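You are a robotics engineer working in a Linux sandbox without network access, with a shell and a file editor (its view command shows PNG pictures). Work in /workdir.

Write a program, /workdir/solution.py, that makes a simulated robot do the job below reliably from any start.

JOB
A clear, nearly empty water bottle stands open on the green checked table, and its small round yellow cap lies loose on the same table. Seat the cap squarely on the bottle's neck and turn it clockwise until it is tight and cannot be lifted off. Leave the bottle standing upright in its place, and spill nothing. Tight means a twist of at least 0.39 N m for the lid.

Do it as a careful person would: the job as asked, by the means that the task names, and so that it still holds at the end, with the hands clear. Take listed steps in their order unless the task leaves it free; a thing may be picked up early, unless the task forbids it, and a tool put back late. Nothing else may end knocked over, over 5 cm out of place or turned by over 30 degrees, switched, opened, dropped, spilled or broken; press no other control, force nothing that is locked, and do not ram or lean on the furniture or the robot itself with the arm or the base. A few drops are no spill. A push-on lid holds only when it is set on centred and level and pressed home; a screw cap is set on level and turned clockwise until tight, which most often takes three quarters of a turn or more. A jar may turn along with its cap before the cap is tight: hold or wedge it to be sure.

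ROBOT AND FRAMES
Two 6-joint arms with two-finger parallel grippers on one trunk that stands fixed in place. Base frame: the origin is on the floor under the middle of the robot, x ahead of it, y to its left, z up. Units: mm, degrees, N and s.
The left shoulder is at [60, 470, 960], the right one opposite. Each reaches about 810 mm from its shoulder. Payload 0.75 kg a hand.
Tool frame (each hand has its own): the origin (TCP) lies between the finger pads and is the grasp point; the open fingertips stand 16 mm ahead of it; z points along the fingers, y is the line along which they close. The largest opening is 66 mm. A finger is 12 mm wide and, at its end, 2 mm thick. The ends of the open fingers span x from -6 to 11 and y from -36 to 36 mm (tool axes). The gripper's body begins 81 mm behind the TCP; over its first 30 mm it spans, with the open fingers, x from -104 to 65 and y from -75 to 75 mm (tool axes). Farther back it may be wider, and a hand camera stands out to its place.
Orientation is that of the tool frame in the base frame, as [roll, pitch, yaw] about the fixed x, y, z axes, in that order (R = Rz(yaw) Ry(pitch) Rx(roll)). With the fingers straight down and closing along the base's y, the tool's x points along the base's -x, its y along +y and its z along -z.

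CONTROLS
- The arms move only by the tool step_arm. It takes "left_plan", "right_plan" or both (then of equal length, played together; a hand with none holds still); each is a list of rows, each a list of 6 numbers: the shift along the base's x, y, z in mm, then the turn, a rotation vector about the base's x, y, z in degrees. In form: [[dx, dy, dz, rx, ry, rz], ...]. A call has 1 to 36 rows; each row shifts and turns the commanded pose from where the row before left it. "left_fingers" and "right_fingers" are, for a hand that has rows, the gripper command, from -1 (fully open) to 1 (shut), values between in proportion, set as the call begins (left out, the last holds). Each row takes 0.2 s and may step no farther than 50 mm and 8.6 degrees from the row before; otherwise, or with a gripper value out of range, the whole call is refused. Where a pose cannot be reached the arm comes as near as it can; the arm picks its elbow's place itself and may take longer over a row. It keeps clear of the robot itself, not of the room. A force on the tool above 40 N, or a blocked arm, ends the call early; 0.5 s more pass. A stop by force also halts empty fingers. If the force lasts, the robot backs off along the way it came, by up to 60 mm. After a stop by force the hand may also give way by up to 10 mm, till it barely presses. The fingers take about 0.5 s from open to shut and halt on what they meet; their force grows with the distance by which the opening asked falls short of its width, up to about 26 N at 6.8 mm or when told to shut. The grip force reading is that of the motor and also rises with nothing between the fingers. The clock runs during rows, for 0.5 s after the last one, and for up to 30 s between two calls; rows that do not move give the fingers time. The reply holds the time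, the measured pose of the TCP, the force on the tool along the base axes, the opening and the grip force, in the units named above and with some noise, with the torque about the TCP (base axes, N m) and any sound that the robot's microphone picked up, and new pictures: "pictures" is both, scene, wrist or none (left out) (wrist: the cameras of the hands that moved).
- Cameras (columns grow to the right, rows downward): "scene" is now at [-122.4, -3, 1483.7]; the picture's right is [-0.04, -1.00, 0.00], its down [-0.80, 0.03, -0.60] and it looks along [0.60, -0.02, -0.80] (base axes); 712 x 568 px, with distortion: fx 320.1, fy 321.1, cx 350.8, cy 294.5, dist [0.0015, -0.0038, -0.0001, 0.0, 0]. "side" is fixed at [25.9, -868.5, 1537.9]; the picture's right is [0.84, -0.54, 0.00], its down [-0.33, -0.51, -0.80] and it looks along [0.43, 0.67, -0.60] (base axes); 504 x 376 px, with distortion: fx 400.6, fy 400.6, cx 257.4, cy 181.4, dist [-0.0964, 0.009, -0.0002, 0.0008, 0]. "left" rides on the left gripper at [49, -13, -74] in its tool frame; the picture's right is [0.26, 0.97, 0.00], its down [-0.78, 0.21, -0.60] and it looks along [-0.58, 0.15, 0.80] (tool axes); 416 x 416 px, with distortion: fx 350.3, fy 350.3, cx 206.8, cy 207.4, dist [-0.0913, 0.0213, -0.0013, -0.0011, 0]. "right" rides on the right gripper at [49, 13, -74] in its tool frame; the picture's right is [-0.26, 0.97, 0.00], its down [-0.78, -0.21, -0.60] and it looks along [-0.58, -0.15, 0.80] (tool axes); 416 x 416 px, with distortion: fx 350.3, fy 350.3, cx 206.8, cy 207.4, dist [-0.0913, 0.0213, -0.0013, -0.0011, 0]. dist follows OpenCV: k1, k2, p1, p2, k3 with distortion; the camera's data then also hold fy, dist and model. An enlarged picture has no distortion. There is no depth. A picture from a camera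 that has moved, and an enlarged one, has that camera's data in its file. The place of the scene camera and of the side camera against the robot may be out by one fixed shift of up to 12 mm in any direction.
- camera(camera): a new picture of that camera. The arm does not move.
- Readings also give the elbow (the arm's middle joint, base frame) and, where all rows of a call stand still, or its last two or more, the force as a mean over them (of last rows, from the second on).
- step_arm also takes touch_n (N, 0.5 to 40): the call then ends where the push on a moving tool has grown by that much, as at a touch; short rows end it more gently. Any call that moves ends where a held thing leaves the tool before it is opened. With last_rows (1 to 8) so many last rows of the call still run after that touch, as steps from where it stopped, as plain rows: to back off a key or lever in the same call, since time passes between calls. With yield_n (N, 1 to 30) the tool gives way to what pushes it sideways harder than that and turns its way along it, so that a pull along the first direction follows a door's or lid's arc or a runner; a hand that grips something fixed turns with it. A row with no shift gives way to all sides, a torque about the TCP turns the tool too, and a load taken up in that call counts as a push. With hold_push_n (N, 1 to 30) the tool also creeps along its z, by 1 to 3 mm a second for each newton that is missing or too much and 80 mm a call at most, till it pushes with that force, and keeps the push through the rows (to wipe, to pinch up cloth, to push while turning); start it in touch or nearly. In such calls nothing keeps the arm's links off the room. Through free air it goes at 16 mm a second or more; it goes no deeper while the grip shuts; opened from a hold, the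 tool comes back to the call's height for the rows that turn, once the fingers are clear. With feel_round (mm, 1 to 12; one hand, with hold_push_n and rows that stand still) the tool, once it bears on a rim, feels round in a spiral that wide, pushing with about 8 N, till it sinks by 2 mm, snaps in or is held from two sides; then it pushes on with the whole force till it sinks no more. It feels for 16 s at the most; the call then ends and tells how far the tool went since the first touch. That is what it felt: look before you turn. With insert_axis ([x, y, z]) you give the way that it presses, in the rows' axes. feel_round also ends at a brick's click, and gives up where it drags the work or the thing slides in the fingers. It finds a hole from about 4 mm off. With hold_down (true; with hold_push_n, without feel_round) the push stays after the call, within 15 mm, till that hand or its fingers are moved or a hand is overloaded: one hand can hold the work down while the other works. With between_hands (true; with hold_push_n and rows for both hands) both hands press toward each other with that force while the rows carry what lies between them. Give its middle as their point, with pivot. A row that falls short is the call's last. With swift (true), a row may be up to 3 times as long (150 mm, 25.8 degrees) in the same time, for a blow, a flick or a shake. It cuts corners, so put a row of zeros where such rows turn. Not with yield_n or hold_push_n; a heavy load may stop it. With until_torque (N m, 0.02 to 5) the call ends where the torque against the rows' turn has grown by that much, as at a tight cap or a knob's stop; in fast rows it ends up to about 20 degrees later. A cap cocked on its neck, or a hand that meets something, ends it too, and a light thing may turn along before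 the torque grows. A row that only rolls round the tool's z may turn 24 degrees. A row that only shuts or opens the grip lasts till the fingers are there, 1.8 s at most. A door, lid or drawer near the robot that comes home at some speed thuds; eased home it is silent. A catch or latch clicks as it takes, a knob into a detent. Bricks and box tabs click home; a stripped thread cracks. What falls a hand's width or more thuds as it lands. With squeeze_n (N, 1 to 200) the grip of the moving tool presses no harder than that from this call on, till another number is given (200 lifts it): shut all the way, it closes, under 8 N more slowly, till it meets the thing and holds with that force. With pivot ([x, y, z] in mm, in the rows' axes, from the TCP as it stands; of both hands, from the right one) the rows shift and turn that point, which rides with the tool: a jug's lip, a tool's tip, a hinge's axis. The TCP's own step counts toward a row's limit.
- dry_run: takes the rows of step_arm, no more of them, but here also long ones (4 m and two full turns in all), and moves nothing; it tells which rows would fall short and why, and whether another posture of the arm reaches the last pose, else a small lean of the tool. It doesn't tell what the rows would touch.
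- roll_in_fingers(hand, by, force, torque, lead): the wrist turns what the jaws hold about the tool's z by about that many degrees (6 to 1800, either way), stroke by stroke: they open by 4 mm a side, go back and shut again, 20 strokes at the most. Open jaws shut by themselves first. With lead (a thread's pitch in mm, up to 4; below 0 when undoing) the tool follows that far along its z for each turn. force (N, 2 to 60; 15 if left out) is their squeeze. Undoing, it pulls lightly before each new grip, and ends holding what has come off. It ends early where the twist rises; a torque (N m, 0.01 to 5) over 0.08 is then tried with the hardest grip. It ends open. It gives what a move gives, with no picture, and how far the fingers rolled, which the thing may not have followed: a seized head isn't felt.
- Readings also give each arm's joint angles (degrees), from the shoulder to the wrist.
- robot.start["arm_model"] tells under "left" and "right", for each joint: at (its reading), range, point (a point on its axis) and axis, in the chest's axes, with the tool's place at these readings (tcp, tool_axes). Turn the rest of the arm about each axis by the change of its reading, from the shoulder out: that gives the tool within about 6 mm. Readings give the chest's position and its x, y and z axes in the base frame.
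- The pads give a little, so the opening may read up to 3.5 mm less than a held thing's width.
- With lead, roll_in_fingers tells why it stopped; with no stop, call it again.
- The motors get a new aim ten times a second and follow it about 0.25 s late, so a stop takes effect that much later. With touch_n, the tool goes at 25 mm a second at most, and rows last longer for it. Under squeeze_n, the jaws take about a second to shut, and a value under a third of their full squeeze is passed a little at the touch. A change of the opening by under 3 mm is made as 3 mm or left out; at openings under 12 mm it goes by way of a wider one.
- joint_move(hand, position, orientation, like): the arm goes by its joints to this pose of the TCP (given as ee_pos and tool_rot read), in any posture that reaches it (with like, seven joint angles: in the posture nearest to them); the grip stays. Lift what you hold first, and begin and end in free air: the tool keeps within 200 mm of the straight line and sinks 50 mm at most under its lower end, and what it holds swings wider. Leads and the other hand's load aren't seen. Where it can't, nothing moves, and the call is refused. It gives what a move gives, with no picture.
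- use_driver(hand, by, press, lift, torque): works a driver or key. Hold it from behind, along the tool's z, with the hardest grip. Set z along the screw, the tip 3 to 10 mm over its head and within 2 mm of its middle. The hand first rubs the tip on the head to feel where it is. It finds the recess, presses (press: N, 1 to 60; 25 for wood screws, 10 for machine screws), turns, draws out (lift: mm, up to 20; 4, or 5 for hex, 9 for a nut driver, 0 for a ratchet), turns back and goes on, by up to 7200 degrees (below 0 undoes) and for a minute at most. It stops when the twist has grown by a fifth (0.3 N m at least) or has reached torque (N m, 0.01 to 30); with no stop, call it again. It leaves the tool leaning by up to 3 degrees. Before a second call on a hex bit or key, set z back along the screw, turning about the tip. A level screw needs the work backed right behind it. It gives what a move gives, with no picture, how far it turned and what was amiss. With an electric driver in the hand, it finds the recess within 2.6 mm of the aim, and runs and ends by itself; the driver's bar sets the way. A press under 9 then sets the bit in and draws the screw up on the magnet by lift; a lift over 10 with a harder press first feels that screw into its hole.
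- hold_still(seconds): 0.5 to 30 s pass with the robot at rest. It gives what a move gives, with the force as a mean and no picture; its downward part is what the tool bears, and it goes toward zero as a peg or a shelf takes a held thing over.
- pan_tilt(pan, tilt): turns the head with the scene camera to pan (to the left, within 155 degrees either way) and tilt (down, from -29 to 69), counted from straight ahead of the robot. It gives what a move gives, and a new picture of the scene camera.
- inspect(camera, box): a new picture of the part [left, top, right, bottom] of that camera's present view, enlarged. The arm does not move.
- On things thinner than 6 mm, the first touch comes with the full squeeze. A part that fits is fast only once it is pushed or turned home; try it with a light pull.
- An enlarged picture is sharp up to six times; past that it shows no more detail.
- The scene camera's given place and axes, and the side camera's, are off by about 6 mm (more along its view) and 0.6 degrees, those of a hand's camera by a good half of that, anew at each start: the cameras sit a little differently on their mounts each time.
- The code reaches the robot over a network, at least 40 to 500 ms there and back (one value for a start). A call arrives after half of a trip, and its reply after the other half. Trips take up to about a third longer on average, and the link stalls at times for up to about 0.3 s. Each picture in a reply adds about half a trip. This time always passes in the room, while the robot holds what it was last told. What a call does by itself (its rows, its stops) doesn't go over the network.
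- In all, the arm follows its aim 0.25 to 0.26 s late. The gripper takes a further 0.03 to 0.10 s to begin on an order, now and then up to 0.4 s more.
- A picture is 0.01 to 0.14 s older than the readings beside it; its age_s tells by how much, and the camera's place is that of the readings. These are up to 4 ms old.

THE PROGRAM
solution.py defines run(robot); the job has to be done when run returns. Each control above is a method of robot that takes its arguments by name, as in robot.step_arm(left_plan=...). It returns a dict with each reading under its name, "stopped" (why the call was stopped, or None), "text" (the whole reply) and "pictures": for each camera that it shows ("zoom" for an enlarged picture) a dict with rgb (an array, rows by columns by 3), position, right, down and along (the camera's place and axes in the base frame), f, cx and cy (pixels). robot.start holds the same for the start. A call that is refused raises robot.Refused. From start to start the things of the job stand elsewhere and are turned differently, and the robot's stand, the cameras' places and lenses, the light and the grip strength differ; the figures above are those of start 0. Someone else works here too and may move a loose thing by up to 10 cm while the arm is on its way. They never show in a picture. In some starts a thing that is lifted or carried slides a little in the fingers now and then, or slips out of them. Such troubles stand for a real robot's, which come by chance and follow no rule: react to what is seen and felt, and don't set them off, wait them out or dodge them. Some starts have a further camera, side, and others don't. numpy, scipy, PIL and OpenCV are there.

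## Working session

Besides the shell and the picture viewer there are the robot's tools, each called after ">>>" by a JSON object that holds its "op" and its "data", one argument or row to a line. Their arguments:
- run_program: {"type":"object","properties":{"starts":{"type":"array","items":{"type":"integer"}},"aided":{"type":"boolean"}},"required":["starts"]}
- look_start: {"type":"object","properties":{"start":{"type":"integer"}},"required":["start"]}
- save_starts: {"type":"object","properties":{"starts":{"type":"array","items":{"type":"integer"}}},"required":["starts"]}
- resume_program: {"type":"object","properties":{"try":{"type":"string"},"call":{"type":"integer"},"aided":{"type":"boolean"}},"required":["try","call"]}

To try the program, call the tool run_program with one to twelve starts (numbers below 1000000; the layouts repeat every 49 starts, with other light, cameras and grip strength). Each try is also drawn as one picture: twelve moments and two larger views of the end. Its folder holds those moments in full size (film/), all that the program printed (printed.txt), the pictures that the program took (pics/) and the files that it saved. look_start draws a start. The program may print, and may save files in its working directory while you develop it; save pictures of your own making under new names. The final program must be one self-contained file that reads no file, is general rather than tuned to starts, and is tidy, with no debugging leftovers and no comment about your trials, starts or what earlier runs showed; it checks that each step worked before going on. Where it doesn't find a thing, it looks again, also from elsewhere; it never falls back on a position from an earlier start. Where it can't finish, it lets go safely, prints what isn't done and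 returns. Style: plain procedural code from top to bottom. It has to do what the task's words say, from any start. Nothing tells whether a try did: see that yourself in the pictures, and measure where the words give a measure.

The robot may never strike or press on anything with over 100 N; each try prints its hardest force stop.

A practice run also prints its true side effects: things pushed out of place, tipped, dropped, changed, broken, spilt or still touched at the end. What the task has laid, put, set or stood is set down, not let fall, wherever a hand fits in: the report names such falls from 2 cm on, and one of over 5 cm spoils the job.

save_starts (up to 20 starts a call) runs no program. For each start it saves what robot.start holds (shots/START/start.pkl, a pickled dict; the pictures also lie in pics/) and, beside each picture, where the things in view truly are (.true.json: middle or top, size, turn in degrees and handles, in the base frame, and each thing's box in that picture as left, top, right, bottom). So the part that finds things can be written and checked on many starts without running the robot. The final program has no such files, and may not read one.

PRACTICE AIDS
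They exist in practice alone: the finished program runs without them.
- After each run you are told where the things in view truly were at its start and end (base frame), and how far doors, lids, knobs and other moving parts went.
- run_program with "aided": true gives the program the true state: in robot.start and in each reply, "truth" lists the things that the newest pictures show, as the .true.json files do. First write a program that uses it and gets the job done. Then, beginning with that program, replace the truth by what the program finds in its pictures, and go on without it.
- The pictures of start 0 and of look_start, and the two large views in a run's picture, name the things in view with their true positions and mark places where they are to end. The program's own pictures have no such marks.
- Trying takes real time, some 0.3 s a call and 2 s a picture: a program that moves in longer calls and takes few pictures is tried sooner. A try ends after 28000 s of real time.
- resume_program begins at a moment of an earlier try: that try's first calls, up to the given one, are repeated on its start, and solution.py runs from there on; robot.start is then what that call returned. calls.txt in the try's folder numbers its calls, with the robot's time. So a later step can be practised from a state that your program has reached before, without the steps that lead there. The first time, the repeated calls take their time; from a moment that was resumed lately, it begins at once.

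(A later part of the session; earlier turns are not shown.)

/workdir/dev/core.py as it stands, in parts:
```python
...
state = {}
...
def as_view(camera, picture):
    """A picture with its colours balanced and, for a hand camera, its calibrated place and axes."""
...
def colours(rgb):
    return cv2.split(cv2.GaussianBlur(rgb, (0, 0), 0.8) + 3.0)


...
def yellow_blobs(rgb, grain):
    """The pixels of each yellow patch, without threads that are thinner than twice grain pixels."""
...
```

View /workdir/my/a.png

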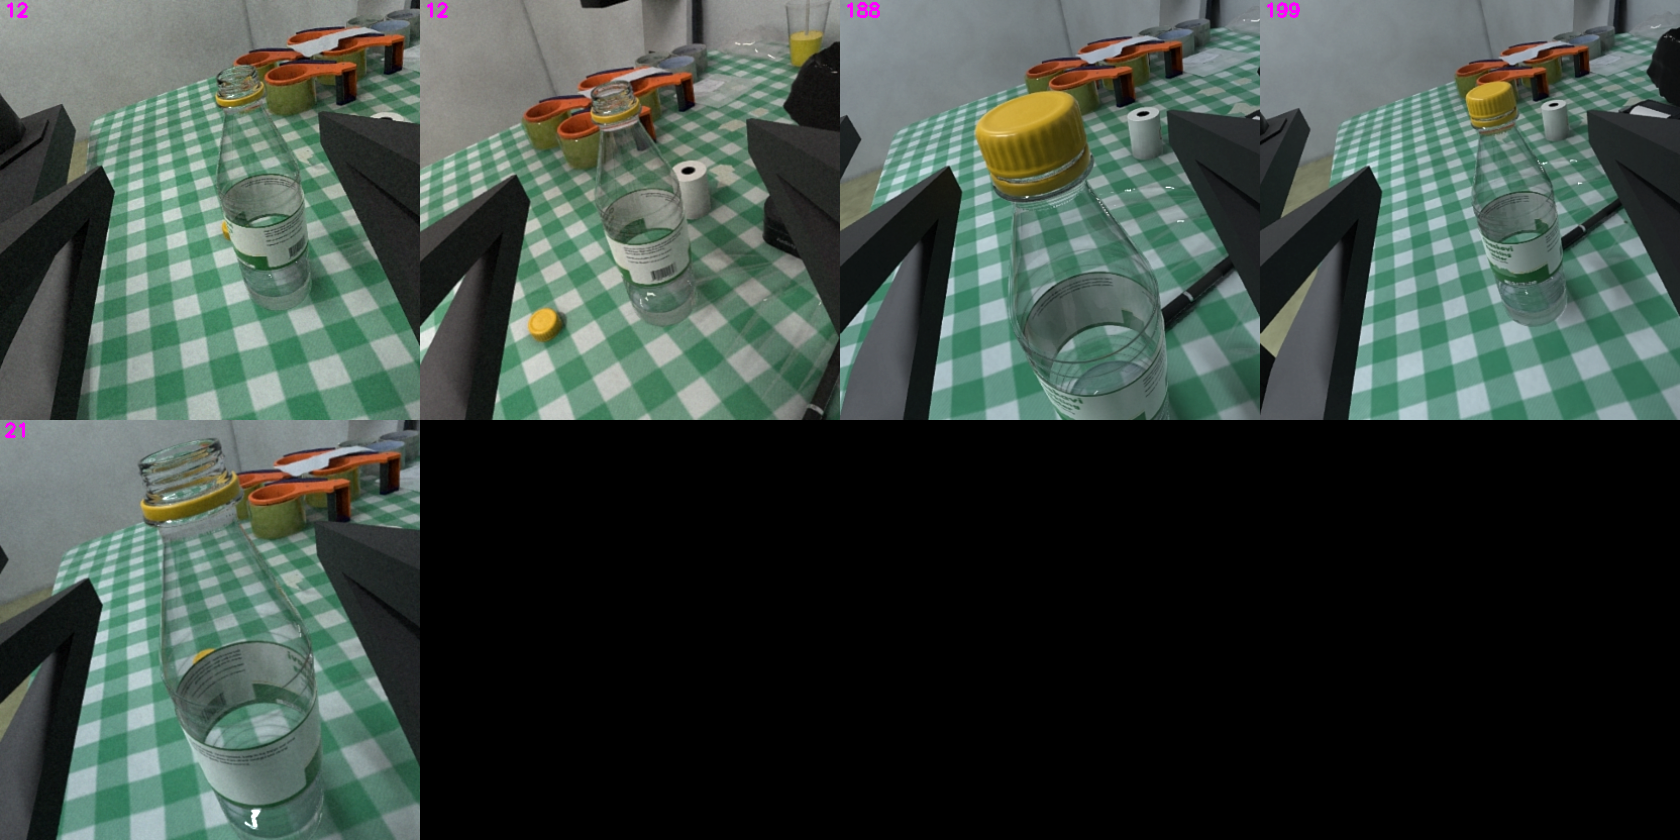

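```bash
cd /workdir && cat > dev/masks.py <<'E'
import pickle,sys,glob,numpy as np,cv2
exec(open('/workdir/dev/core.py').read())
def note(*a): pass
def load(run,n):
    L,S=pickle.load(open(glob.glob('/workdir/runs/%s*/log.pkl'%run)[0],'rb')); state.update(S)
    for m,name,kw,r,st in L[:n]:
        if 'left_ee_pos' in r: state['reply']=r
        if name=='camera': v=as_view(kw['camera'],r['pictures'][kw['camera']])
    state.update(L[min(n,len(L)-1)][4]); _,name,kw,r,_=L[n-1]
    return as_view(kw['camera'],list(r['pictures'].values())[0])
if __name__=='__main__':
  cols=[]
  for a in sys.argv[1:]:
    run,n,x,y,h,sc=a.split(); x,y,h=int(x),int(y),int(h); v=load(run,int(n))
    rgb=v['rgb']; m=np.zeros(rgb.shape,np.uint8)
    for k,b in enumerate(yellow_blobs(rgb,0.6*float(sc))): m[b[:,1],b[:,0]]=[(255,255,0),(0,255,255),(255,0,255),(255,255,255)][k%4]
    red,green,blue=colours(rgb); hue=(green-blue)/np.maximum(red-blue,1); sat=(red-blue)/(red+blue)
    hv=cv2.applyColorMap(np.clip(hue/1.3*255,0,255).astype(np.uint8),cv2.COLORMAP_TURBO)[...,::-1]*(sat>0.3)[...,None]
    sv=cv2.applyColorMap(np.clip(sat*255,0,255).astype(np.uint8),cv2.COLORMAP_TURBO)[...,::-1]
    cols.append(np.vstack([cv2.resize(np.clip(i,0,255).astype(np.uint8)[max(y-h*2//3,0):max(y-h*2//3,0)+h*4//3,x-h:x+h],(360,240),interpolation=cv2.INTER_NEAREST) for i in (rgb*1.3,m,hv,sv)]))
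  cv2.imwrite('/workdir/my/a.png',np.hstack(cols)[...,::-1])
E
python3 dev/masks.py "027_start8 12 245 92 50 1.5" "027_start40 12 190 112 50 1.5" "027_start17 199 230 100 50 1.5" "027_start2 21 200 70 70 3"
```

```text
(no output)
```

View /workdir/my/a.png

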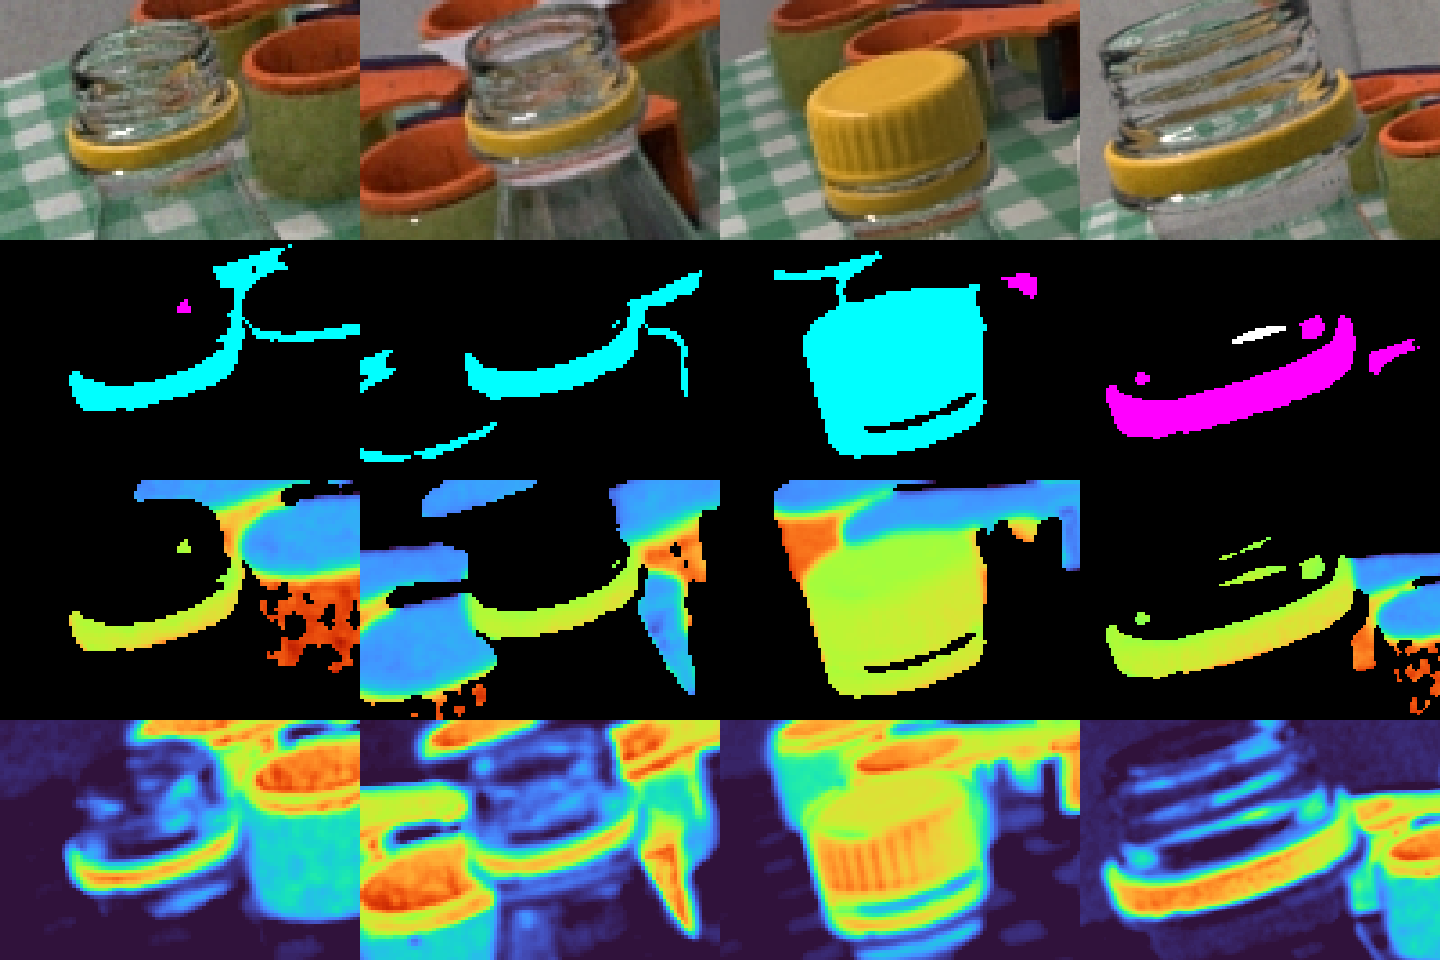

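```bash
cd /workdir && wc -l dev/core.py dev/job.py && cat dev/core.py
```

```text
  480 dev/core.py
  528 dev/job.py
 1008 total
"""Screw the loose yellow cap onto the open water bottle."""

import cv2
import numpy as np
from scipy import ndimage
from scipy.optimize import least_squares
from scipy.spatial.transform import Rotation

# The things of the job (mm). Shapes are stacks of circles: (radius, height above the middle).
# The bottle is clear, so it is found by the yellow ring on its neck.
TABLE_Z = 750.0
CAP_Z = TABLE_Z + 6.5
RING_Z = TABLE_Z + 199.0
CAP = ((15.6, -6.5), (15.6, 5.0), (14.4, 6.5))
RING = ((15.7, -2.2), (15.7, 2.0))
CAPPED = ((15.7, -2.2), (15.6, 16.2), (14.4, 17.7))
CAP_ON_RIM = 20.5
CAP_ON_THREAD = 14.0
TIGHT = 0.39

# Where the ring and the cap lie in the hands (tool axes), and places on the table (x, y).
NECK_GRIP = np.array([18.5, 0.0, 4.0])
CAP_GRIP = np.array([1.5, 0.0, 12.0])
WORK_SPOT = np.array([425.0, 140.0])
WORK_YAW = 75.0
CAP_SPOT = np.array([420.0, 370.0])
CARRY_HEIGHT = 22.0

# The robot (mm, degrees).
SHOULDER = {"left": np.array([60.0, 470.0, 960.0]), "right": np.array([60.0, -470.0, 960.0])}
UPPER_ARM = np.array([60.0, 0.0, 300.0])
FOREARM = 300.0
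HAND = 199.75
FINGER_CORNERS = np.array([[8.5, -33.3, 16.0], [8.5, 33.3, 16.0]])
FRICTION_BAND = np.array([0.2, 0.85, 0.45, 0.3, 0.25, 0.35])
CREEP_TIME = 20.0
UP = np.array([0.0, 0.0, 1.0])
STILL = [0.0] * 6

state = {}


class Setback(Exception):
    """A step did not work, but it can be tried again."""


class CannotFinish(Exception):
    """A step failed in a way that trying again does not mend."""


# ---------------------------------------------------------------- geometry

def turn(vector):
    """Rotation matrix of a rotation vector in degrees."""
    return Rotation.from_rotvec(vector, degrees=True).as_matrix()


def turn_vector(matrix):
    return Rotation.from_matrix(matrix).as_rotvec(degrees=True)


def fingers_down(yaw, tilt=0.0):
    """Tool axes with the fingers down, leaning outward by tilt; the camera looks toward yaw."""
    return turn([0, 0, yaw]) @ turn([0, 180.0 - tilt, 0])


def fingers_level(yaw, rise=0.0):
    """Tool axes with the fingers pointing toward yaw and upward by rise, and the camera on top."""
    return turn([0, 0, yaw]) @ turn([0, -rise, 0]) @ np.array([[0.0, 0, 1], [0, -1, 0], [1, 0, 0]])


def tool_pose(hand, joints):
    upper = turn([0, 0, joints[0]]) @ turn([0, joints[1], 0])
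    fore = upper @ turn([0, joints[2], 0])
    axes = fore @ Rotation.from_euler("ZYZ", joints[3:], degrees=True).as_matrix()
    return SHOULDER[hand] + upper @ UPPER_ARM + fore[:, 2] * FOREARM + axes[:, 2] * HAND, axes


def wrist_reach(hand, position, axes):
    return np.linalg.norm(position - HAND * axes[:, 2] - SHOULDER[hand])


def joint_angles(hand, position, axes):
    """The six joint angles of a tool pose, signed as on the right arm."""
    wrist = position - HAND * axes[:, 2] - SHOULDER[hand]
    upper = np.linalg.norm(UPPER_ARM)
    span = min(np.linalg.norm(wrist), upper + FOREARM - 0.01)
    crank = np.arctan2(UPPER_ARM[0], UPPER_ARM[2])
    at_shoulder = np.arccos((upper ** 2 + span ** 2 - FOREARM ** 2) / (2 * upper * span))
    at_elbow = np.arccos((upper ** 2 + FOREARM ** 2 - span ** 2) / (2 * upper * FOREARM))
    arm = np.degrees([np.arctan2(wrist[1], wrist[0]),
                      np.arctan2(np.hypot(*wrist[:2]), wrist[2]) - at_shoulder - crank,
                      np.pi - at_elbow + crank])
    fore = turn([0, 0, arm[0]]) @ turn([0, arm[1] + arm[2], 0])
    return np.r_[arm, Rotation.from_matrix(fore.T @ axes).as_euler("ZYZ", degrees=True)]


# ---------------------------------------------------------------- moving

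def call(control, **arguments):
    state["reply"] = getattr(state["robot"], control)(**arguments)
    return state["reply"]


def reading(hand, name):
    return state["reply"][hand + "_" + name]


def read_pose(hand):
    axes = Rotation.from_euler("xyz", reading(hand, "tool_rot"), degrees=True).as_matrix()
    return np.array(reading(hand, "ee_pos"), float), axes


def pose(hand):
    """The TCP as it is read, with the axes that the tool truly has."""
    position, axes = read_pose(hand)
    return position, state["lean"][hand] @ axes


def step(hand, rows, fingers=None, **options):
    if fingers is not None:
        options[hand + "_fingers"] = float(fingers)
    return call("step_arm", **{hand + "_plan": [[float(v) for v in row] for row in rows]}, **options)


def joint_rows(hand, changes):
    """The rows that change the joints' aims by these angles, one after the other, and then rest."""
    joints = joint_angles(hand, *read_pose(hand))
    poses = [tool_pose(hand, joints + total) for total in np.cumsum([np.zeros(6), *changes], axis=0)]
    return [np.r_[new[0] - old[0], turn_vector(new[1] @ old[1].T)] for old, new in zip(poses, poses[1:])] + [STILL] * 2


def lead_of(hand):
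    """How far each joint's aim is ahead of the joint. Joints at rest creep up to their aims."""
    lead, since = state["lead"][hand]
    return lead * np.exp((since - state["reply"]["clock"]) / CREEP_TIME)


def move(hand, position, axes, pace=30.0):
    """Go straight to a pose, leading each joint by its friction band. Tells why it stopped early."""
    start, start_axes = read_pose(hand)
    shift, swing = position - start, turn_vector(state["lean"][hand].T @ axes @ start_axes.T)
    count = int(np.clip(np.ceil(max(np.linalg.norm(shift) / pace, np.linalg.norm(swing) / 6.0)), 1, 33))
    joints, lead, changes = joint_angles(hand, start, start_axes), lead_of(hand), []
    for share in np.arange(1, count + 1) / count:
        onward = joint_angles(hand, start + share * shift, turn(share * swing) @ start_axes)
        new_lead = np.clip(lead + 4.0 * (onward - joints), -FRICTION_BAND, FRICTION_BAND)
        changes.append(onward - joints + new_lead - lead)
        joints, lead = onward, new_lead
    stopped = step(hand, joint_rows(hand, changes))["stopped"]
    lead = np.clip(lead + joints - joint_angles(hand, *read_pose(hand)), -FRICTION_BAND, FRICTION_BAND)
    state["lead"][hand] = (np.zeros(6) if stopped else lead, state["reply"]["clock"])
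    return stopped


def go(hand, position, axes, within=12.0, pace=30.0):
    """Move through free air and trim until the readings are within that many mm of the pose."""
    for _ in range(5):
        stopped = move(hand, position, axes, pace)
        if stopped:
            raise Setback("the %s arm was %s" % (hand, stopped))
        now, now_axes = pose(hand)
        miss = np.linalg.norm((position - now) * [1.0, 1.0, 0.7])
        if miss < within and np.linalg.norm(turn_vector(axes @ now_axes.T)) < 0.6 + 0.4 * within:
            return
    if miss > 15.0:
        raise Setback("the %s hand does not reach %s" % (hand, np.round(position)))


def bear_down(hand, share):
    """Take the lead off the joints but for a push downward, so that the hand does not creep up."""
    lead = share * FRICTION_BAND * [0, 1, 1, 0, 0, 0]
    step(hand, joint_rows(hand, [(lead - lead_of(hand)) / 4.0] * 4))
    state["lead"][hand] = (lead, state["reply"]["clock"])


def set_fingers(hand, opening):
    step(hand, [STILL] * 5, fingers=1.0 - opening / 33.0)
    return reading(hand, "opening")


# ---------------------------------------------------------------- seeing

def snap(camera):
    return state["robot"].camera(camera=camera)["pictures"][camera]


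def enlarge(camera, view, points, least):
    """A new, enlarged view of the part of a camera's view that holds these points."""
    pixels = project(view, points)
    size = np.array(view["rgb"].shape[1::-1])
    half = np.minimum(max(np.ptp(pixels, axis=0).max(), least) * size / size[1], size) / 2.0
    middle = np.clip((pixels.min(axis=0) + pixels.max(axis=0)) / 2.0, half, size - half)
    box = [int(v) for v in np.r_[middle - half, middle + half]]
    return as_view(camera, state["robot"].inspect(camera=camera, box=box)["pictures"]["zoom"])


def as_view(camera, picture):
    """A picture with its colours balanced and, for a hand camera, its calibrated place and axes."""
    place = np.array(picture["position"], float)
    axes = Rotation.from_matrix(np.column_stack([picture[k] for k in ("right", "down", "along")])).as_matrix()
    if camera in SHOULDER:
        tcp, tool = read_pose(camera)
        place = tcp + state["lean"][camera] @ (place - tcp + tool @ state["mount"][camera])
        axes = state["lean"][camera] @ axes
    lens = np.array([[picture["f"], 0, picture["cx"]], [0, picture.get("fy", picture["f"]), picture["cy"]], [0, 0, 1]])
    rgb = picture["rgb"].astype(np.float32)
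    if "dist" in picture:
        darkest = cv2.blur(rgb, (3, 3)).min(axis=2)
        white = np.median(rgb[darkest >= np.percentile(darkest, 96)], axis=0)
        state["gain"][camera] = (150.0 / np.maximum(white, 1.0)).astype(np.float32)
    return {"rgb": rgb * state["gain"][camera], "place": place, "axes": axes, "lens": lens,
            "dist": np.array(picture.get("dist", np.zeros(5)), float)}


def project(view, points):
    local = (np.atleast_2d(points) - view["place"]) @ view["axes"]
    flat = local[:, :2] / np.maximum(local[:, 2:], 1.0)
    square = np.sum(flat ** 2, axis=1, keepdims=True)
    k1, k2, p1, p2 = view["dist"][:4]
    flat = flat * (1 + k1 * square + k2 * square ** 2 + 2 * flat @ [[p2], [p1]]) + square * [p2, p1]
    return flat * np.diag(view["lens"])[:2] + view["lens"][:2, 2]


def rays(view, pixels):
    flat = cv2.undistortPoints(np.array(pixels, float).reshape(-1, 1, 2), view["lens"], view["dist"])[:, 0]
    directions = np.c_[flat, np.ones(len(flat))] @ view["axes"].T
    return directions / np.linalg.norm(directions, axis=1, keepdims=True)


def on_level(view, pixels, height):
    """Where the rays of these pixels meet a level plane."""
    directions = rays(view, pixels)
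    return view["place"] + directions * (height - view["place"][2]) / np.minimum(directions[:, 2:], -0.02)


def colours(rgb):
    return cv2.split(cv2.GaussianBlur(rgb, (0, 0), 0.8) + 3.0)


def cloth_pattern(rgb):
    """How green each pixel is, and which pixels may show the cloth."""
    red, green, blue = colours(rgb)
    pattern = np.log(green / red)
    usable = (green > 0.4 * np.percentile(green, 90)) & (blue > 0.85 * red) & (pattern > -0.15)
    near = np.ones((25, 25), np.uint8)
    usable &= cv2.dilate(cv2.GaussianBlur(pattern * usable, (0, 0), 2), near, iterations=2) > 0.28
    return pattern, cv2.erode(usable.astype(np.uint8), np.ones((3, 3), np.uint8)) > 0


def map_cloth(view):
    """The cloth's checks as seen from straight above (2 mm a cell), blurred and sharp, with slopes."""
    x, y = np.mgrid[100:1000:2.0, -600:600:2.0]
    pixels = project(view, np.c_[x.ravel(), y.ravel(), np.full(x.size, TABLE_Z)]).astype(np.float32)
    pattern, usable = cloth_pattern(cv2.remap(view["rgb"], pixels.reshape(*x.shape, 2), None, cv2.INTER_LINEAR))
    weight = usable.astype(np.float32)
    layers = {}
    for name, blur in (("blurred", 3.5), ("sharp", 0.8)):
        layer = cv2.GaussianBlur(pattern * weight, (0, 0), blur) / (cv2.GaussianBlur(weight, (0, 0), blur) + 1e-3)
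        layers[name] = np.dstack([layer, *np.gradient(layer, 2.0), weight])
    return layers


def cloth_at(points, layer):
    cells = ((points[None, :, 1::-1] - [-600.0, 100.0]) / 2.0).astype(np.float32)
    return cv2.remap(state["cloth"][layer], cells, None, cv2.INTER_LINEAR)[0]


def align_to_cloth(place, directions, seen, spread):
    """Shift and turn a camera until its rays meet the map's checks, from a small patch outward."""
    swing, agreement = np.eye(3), 0.0
    for radius in np.repeat([55, 80, 120, 180, 260, 900, 1000], 5):
        chosen = spread < radius
        ray = directions[chosen] @ swing.T
        offsets = ray * (TABLE_Z - place[2]) / np.minimum(ray[:, 2:], -0.05)
        cloth = cloth_at(place + offsets, "sharp" if radius == 1000 else "blurred")
        on = cloth[:, 3] > 0.9
        if on.sum() < 50:
            return 0.0, place, swing
        cloth, ray, offsets, value = cloth[on], ray[on], offsets[on], seen[chosen][on]
        scale = cloth[:, 0].std() + 1e-6
        error = (cloth[:, 0] - cloth[:, 0].mean()) / scale - (value - value.mean()) / (value.std() + 1e-6)
        slope = np.c_[cloth[:, 1:3], -np.sum(cloth[:, 1:3] * ray[:, :2], axis=1) / ray[:, 2]] / scale
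        jacobian = np.c_[slope, np.radians(np.cross(offsets, slope))]
        weighted = jacobian.T / (1 + (error / 0.7) ** 2)
        change = -np.linalg.solve(weighted @ jacobian + np.diag([0.05] * 3 + [2.0] * 3), weighted @ error)
        place, swing = place + change[:3], turn(change[3:]) @ swing
        agreement = np.mean(abs(error) < 0.6)
    return agreement, place, swing


def calibrate_lean(hand, picture):
    """Find the hand's true tilt and yaw from the checks that its camera sees. Tells its true height."""
    view = as_view(hand, picture)
    pattern, usable = cloth_pattern(view["rgb"])
    pixels = np.argwhere(usable[2::5, 2::5])[:, ::-1] * 5 + 2
    if len(pixels) < 400:
        return None
    directions = rays(view, pixels)
    points = on_level(view, pixels, TABLE_Z)
    keep = (directions[:, 2] < -0.36) & (cloth_at(points, "sharp")[:, 3] > 0.9)
    if keep.sum() < 400:
        return None
    directions, points, seen = directions[keep], points[keep], pattern[pixels[keep, 1], pixels[keep, 0]]
    shifts = np.mgrid[-32:33:4.0, -32:33:4.0, 0:1].reshape(3, -1).T
    results = []
    for seed in points[np.linspace(0, len(points) - 1, 7).astype(int)[1:-1]]:
        spread = np.linalg.norm(points - seed, axis=1)
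        patch = spread < 55
        value = seen[patch] - seen[patch].mean()
        shift = max(shifts, key=lambda s: value @ cloth_at(points[patch] + s, "blurred")[:, 0])
        results.append(align_to_cloth(view["place"] + shift, directions, seen, spread))
    agreement, place, swing = max(results, key=lambda result: result[0])
    lean = swing @ state["lean"][hand]
    note("lean", hand, np.round([r[0] for r in results], 2), turn_vector(lean), place - view["place"], len(seen))
    if agreement < 0.6 or np.linalg.norm(turn_vector(lean)) > 18.0:
        return None
    state["lean"][hand] = lean
    tcp = read_pose(hand)[0]
    return place[2] + (swing @ (tcp - view["place"]))[2]


def calibrate_mount(hand, picture):
    """Find where the camera sits on the hand from the corners of the open fingertips."""
    view = as_view(hand, picture)
    tcp, axes = pose(hand)
    brightness = np.maximum(cv2.GaussianBlur(view["rgb"][..., 1], (0, 0), 0.8), state["brightest"][hand])
    state["brightest"][hand] = brightness
    corners = []
    for corner in FINGER_CORNERS:
        outward = [1.0, -np.sign(corner[1]), 1.0]
        expected, beyond = project(view, tcp + np.array([corner, corner + outward]) @ axes.T)
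        left, top = np.round(expected).astype(int) - 40
        patch = brightness[top:top + 80, left:left + 80]
        labels = ndimage.label(patch < 0.6 * np.percentile(patch, 4) + 0.4 * np.percentile(patch, 65))[0]
        if not labels.any():
            return False
        finger = np.argwhere(labels == 1 + np.argmax(np.bincount(labels.ravel())[1:]))[:, ::-1] + [left, top]
        ahead = finger @ (beyond - expected) / np.linalg.norm(beyond - expected)
        corners.append(finger[ahead > ahead.max() - 1.5].mean(axis=0))
    fit = least_squares(lambda shift: (project(view, tcp + (FINGER_CORNERS - shift) @ axes.T) - corners).ravel(),
                        np.zeros(3))
    note("mount", hand, state["mount"][hand] + fit.x, fit.fun)
    if abs(fit.fun).max() > 2.5 or np.linalg.norm(state["mount"][hand] + fit.x) > 16.0:
        return False
    state["mount"][hand] = state["mount"][hand] + fit.x
    return True


def yellow_blobs(rgb, grain):
    """The pixels of each yellow patch, without threads that are thinner than twice grain pixels."""
    red, green, blue = colours(rgb)
    hue = (green - blue) / np.maximum(red - blue, 1.0)
    yellow = (red - blue > 0.3 * (red + blue)) & (red - blue > 20) & (hue > 0.45) & (hue < 0.88)
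    core = ndimage.distance_transform_edt(yellow & (hue > 0.52) & (hue < 0.8)) > grain
    if not core.any():
        return []
    labels, count = ndimage.label(ndimage.distance_transform_edt(~core) <= 2.6 * grain + 1.0)
    return [np.argwhere(yellow & (labels == k + 1))[:, ::-1] for k in range(count)]


def pixels_per_mm(view, point):
    return view["lens"][0, 0] / np.linalg.norm(point - view["place"])


def large_blobs(view, point):
    scale = pixels_per_mm(view, point)
    return [blob for blob in yellow_blobs(view["rgb"], 0.6 * scale) if len(blob) > 25 * scale ** 2]


def shape_points(shape, radius_scale=1.0):
    angles = np.linspace(0, 2 * np.pi, 72, endpoint=False)
    circle = np.c_[np.cos(angles), np.sin(angles), 0 * angles]
    return radius_scale * np.vstack([radius * circle + height * UP for radius, height in shape])


def outline(view, blob, point, part):
    """How far a blob reaches in each direction of the picture. Part 1 is the top, -1 the foot, 0 all."""
    angles = np.linspace(0, 2 * np.pi, 72, endpoint=False)
    sides = np.array([np.cos(angles), np.sin(angles)])
    upward = np.diff(project(view, [point, point + UP]), axis=0)[0]
    sides = sides[:, part * upward @ sides > -0.2 * np.linalg.norm(upward)]
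    reach = blob @ sides
    rim = blob[reach.argmax(axis=0)]
    whole = np.all((rim > 1) & (rim < np.array(view["rgb"].shape[1::-1]) - 2), axis=1)
    return {"view": view, "sides": sides[:, whole], "reach": reach.max(axis=0)[whole] + 0.2,
            "tolerance": 0.5 + 0.25 * pixels_per_mm(view, point), "count": len(whole)}


def misfit(edge, points):
    return (np.max(project(edge["view"], points) @ edge["sides"], axis=0) - edge["reach"]) / edge["tolerance"]


def robust_fit(errors, start):
    rough = least_squares(errors, start, loss="soft_l1").x
    return least_squares(errors, rough, loss="cauchy")


def sighting(view, shape, guess, within, part=0):
    """The place of a yellow thing of this shape, within that many mm of the guess, or None."""
    points, found = shape_points(shape), []
    for blob in large_blobs(view, guess):
        filled = len(blob) / max(cv2.contourArea(cv2.convexHull(blob.astype(np.int32))), 1.0)
        start = view["place"] + np.linalg.norm(guess - view["place"]) * rays(view, [blob.mean(axis=0)])[0]
        # The far side of the ring is seen through the neck, which shifts it.
        edge = outline(view, blob, start, -1 if shape is RING else part)
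        if (filled < 0.78) != (shape is RING) or np.linalg.norm(start - guess) > within + 15 or len(edge["reach"]) < 25:
            continue
        fit = robust_fit(lambda shift: misfit(edge, start + shift + points), np.zeros(3))
        middle, share = start + fit.x, np.sum(abs(fit.fun) < 1.5) / edge["count"]
        note("fit", {CAP: "cap", RING: "ring", CAPPED: "capped"}[shape], len(blob), round(filled, 2), middle, round(share, 2))
        if share > 0.6 and np.linalg.norm(middle - guess) < within and abs(middle[2] - guess[2]) < 45:
            found.append(middle)
    return min(found, key=lambda middle: np.linalg.norm(middle - guess), default=None)


def look(hand, shape, guess, within, part=0):
    """Calibrate a hand camera anew, then find a thing with it and measure it in an enlarged picture."""
    picture = snap(hand)
    if reading(hand, "opening") > 64.0:
        calibrate_mount(hand, picture)
    calibrate_lean(hand, picture)
    view = as_view(hand, picture)
    rough = sighting(view, shape, guess, within, part)
    if rough is None:
        return None
    fine = sighting(enlarge(hand, view, rough + shape_points(shape, 1.4), 70), shape, rough, 25.0, part)
    return rough if fine is None else fine


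def search(camera, shape, height):
    """Look over the table for a thing whose middle is at this height. Gives its rough place or None."""
    whole = view = as_view(camera, snap(camera))
    if camera == "scene":
        view = enlarge(camera, whole, [[x, y, TABLE_Z] for x in (230, 900) for y in (-330, 330)], 100)
        if "cloth" not in state:
            state["cloth"] = map_cloth(view)
    guesses = [on_level(view, [blob.mean(axis=0)], height)[0] for blob in yellow_blobs(view["rgb"], 1.0)]
    for guess in sorted(guesses, key=lambda place: np.hypot(place[0] - 450, place[1])):
        if np.hypot(guess[0] - 450, guess[1]) < 430:
            close = enlarge(camera, whole, [guess], 95)
            middle = sighting(close, shape, guess, 70.0)
            if middle is not None:
                return on_level(close, project(close, middle), height)[0]
    return None


def cap_and_ring(camera, ring, guess, part):
    """Tell the cap from the ring below it, even where they touch. Gives the ring and the cap's edge, or None."""
    view = enlarge(camera, as_view(camera, snap(camera)), ring + guess / 2 + shape_points(RING, 1.8), 95)
    scale = pixels_per_mm(view, ring)
    centre, between = project(view, [ring, ring + guess / 2])
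    blobs = [blob for blob in large_blobs(view, ring) if np.linalg.norm(blob.mean(axis=0) - between) < 35 * scale]
    upward = project(view, ring + UP)[0] - centre
    upward /= np.linalg.norm(upward) * scale
    foot = [blob[(blob - centre) @ upward < 4.0] for blob in blobs]
    top = [blob[(blob - centre) @ upward > 10.0] for blob in blobs if np.max((blob - centre) @ upward) > 16.0]
    if not top or sum(map(len, foot)) < 15 * scale ** 2:
        return None
    edge, points = outline(view, np.vstack(foot), ring, -1), shape_points(RING)
    fit = robust_fit(lambda shift: np.r_[misfit(edge, ring + shift + points), shift / 10.0], np.zeros(3))
    note("fit neck", camera, fit.x, round(np.mean(abs(fit.fun) < 1.5), 2))
    edge = outline(view, np.vstack(top), ring + guess, part)
    return (ring + fit.x, edge) if len(edge["reach"]) >= 15 else None


def cap_over_neck(ring_by_head, guess):
    """The held cap's offset from the ring and its tilt, from the right hand and the head, or None."""
    sights = [cap_and_ring("right", state["ring"], guess, -1), cap_and_ring("scene", ring_by_head, guess, 1)]
    if None in sights:
        return None
    hinge, points = pose("left")[1][:, 1], shape_points(CAP)

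    def errors(values):
        placed = values[:3] + points @ turn(values[3] * hinge).T
        return np.concatenate([misfit(edge, ring + placed) for ring, edge in sights] + [[values[3] / 10.0]])

    fit = robust_fit(errors, np.r_[guess, 0.0])
    note("cap over neck", np.round(fit.x, 2).tolist(), "share", round(np.mean(abs(fit.fun) < 1.5), 2), len(fit.fun))
    return (fit.x[:3], fit.x[3] * hinge) if np.mean(abs(fit.fun) < 1.5) > 0.45 else None
```

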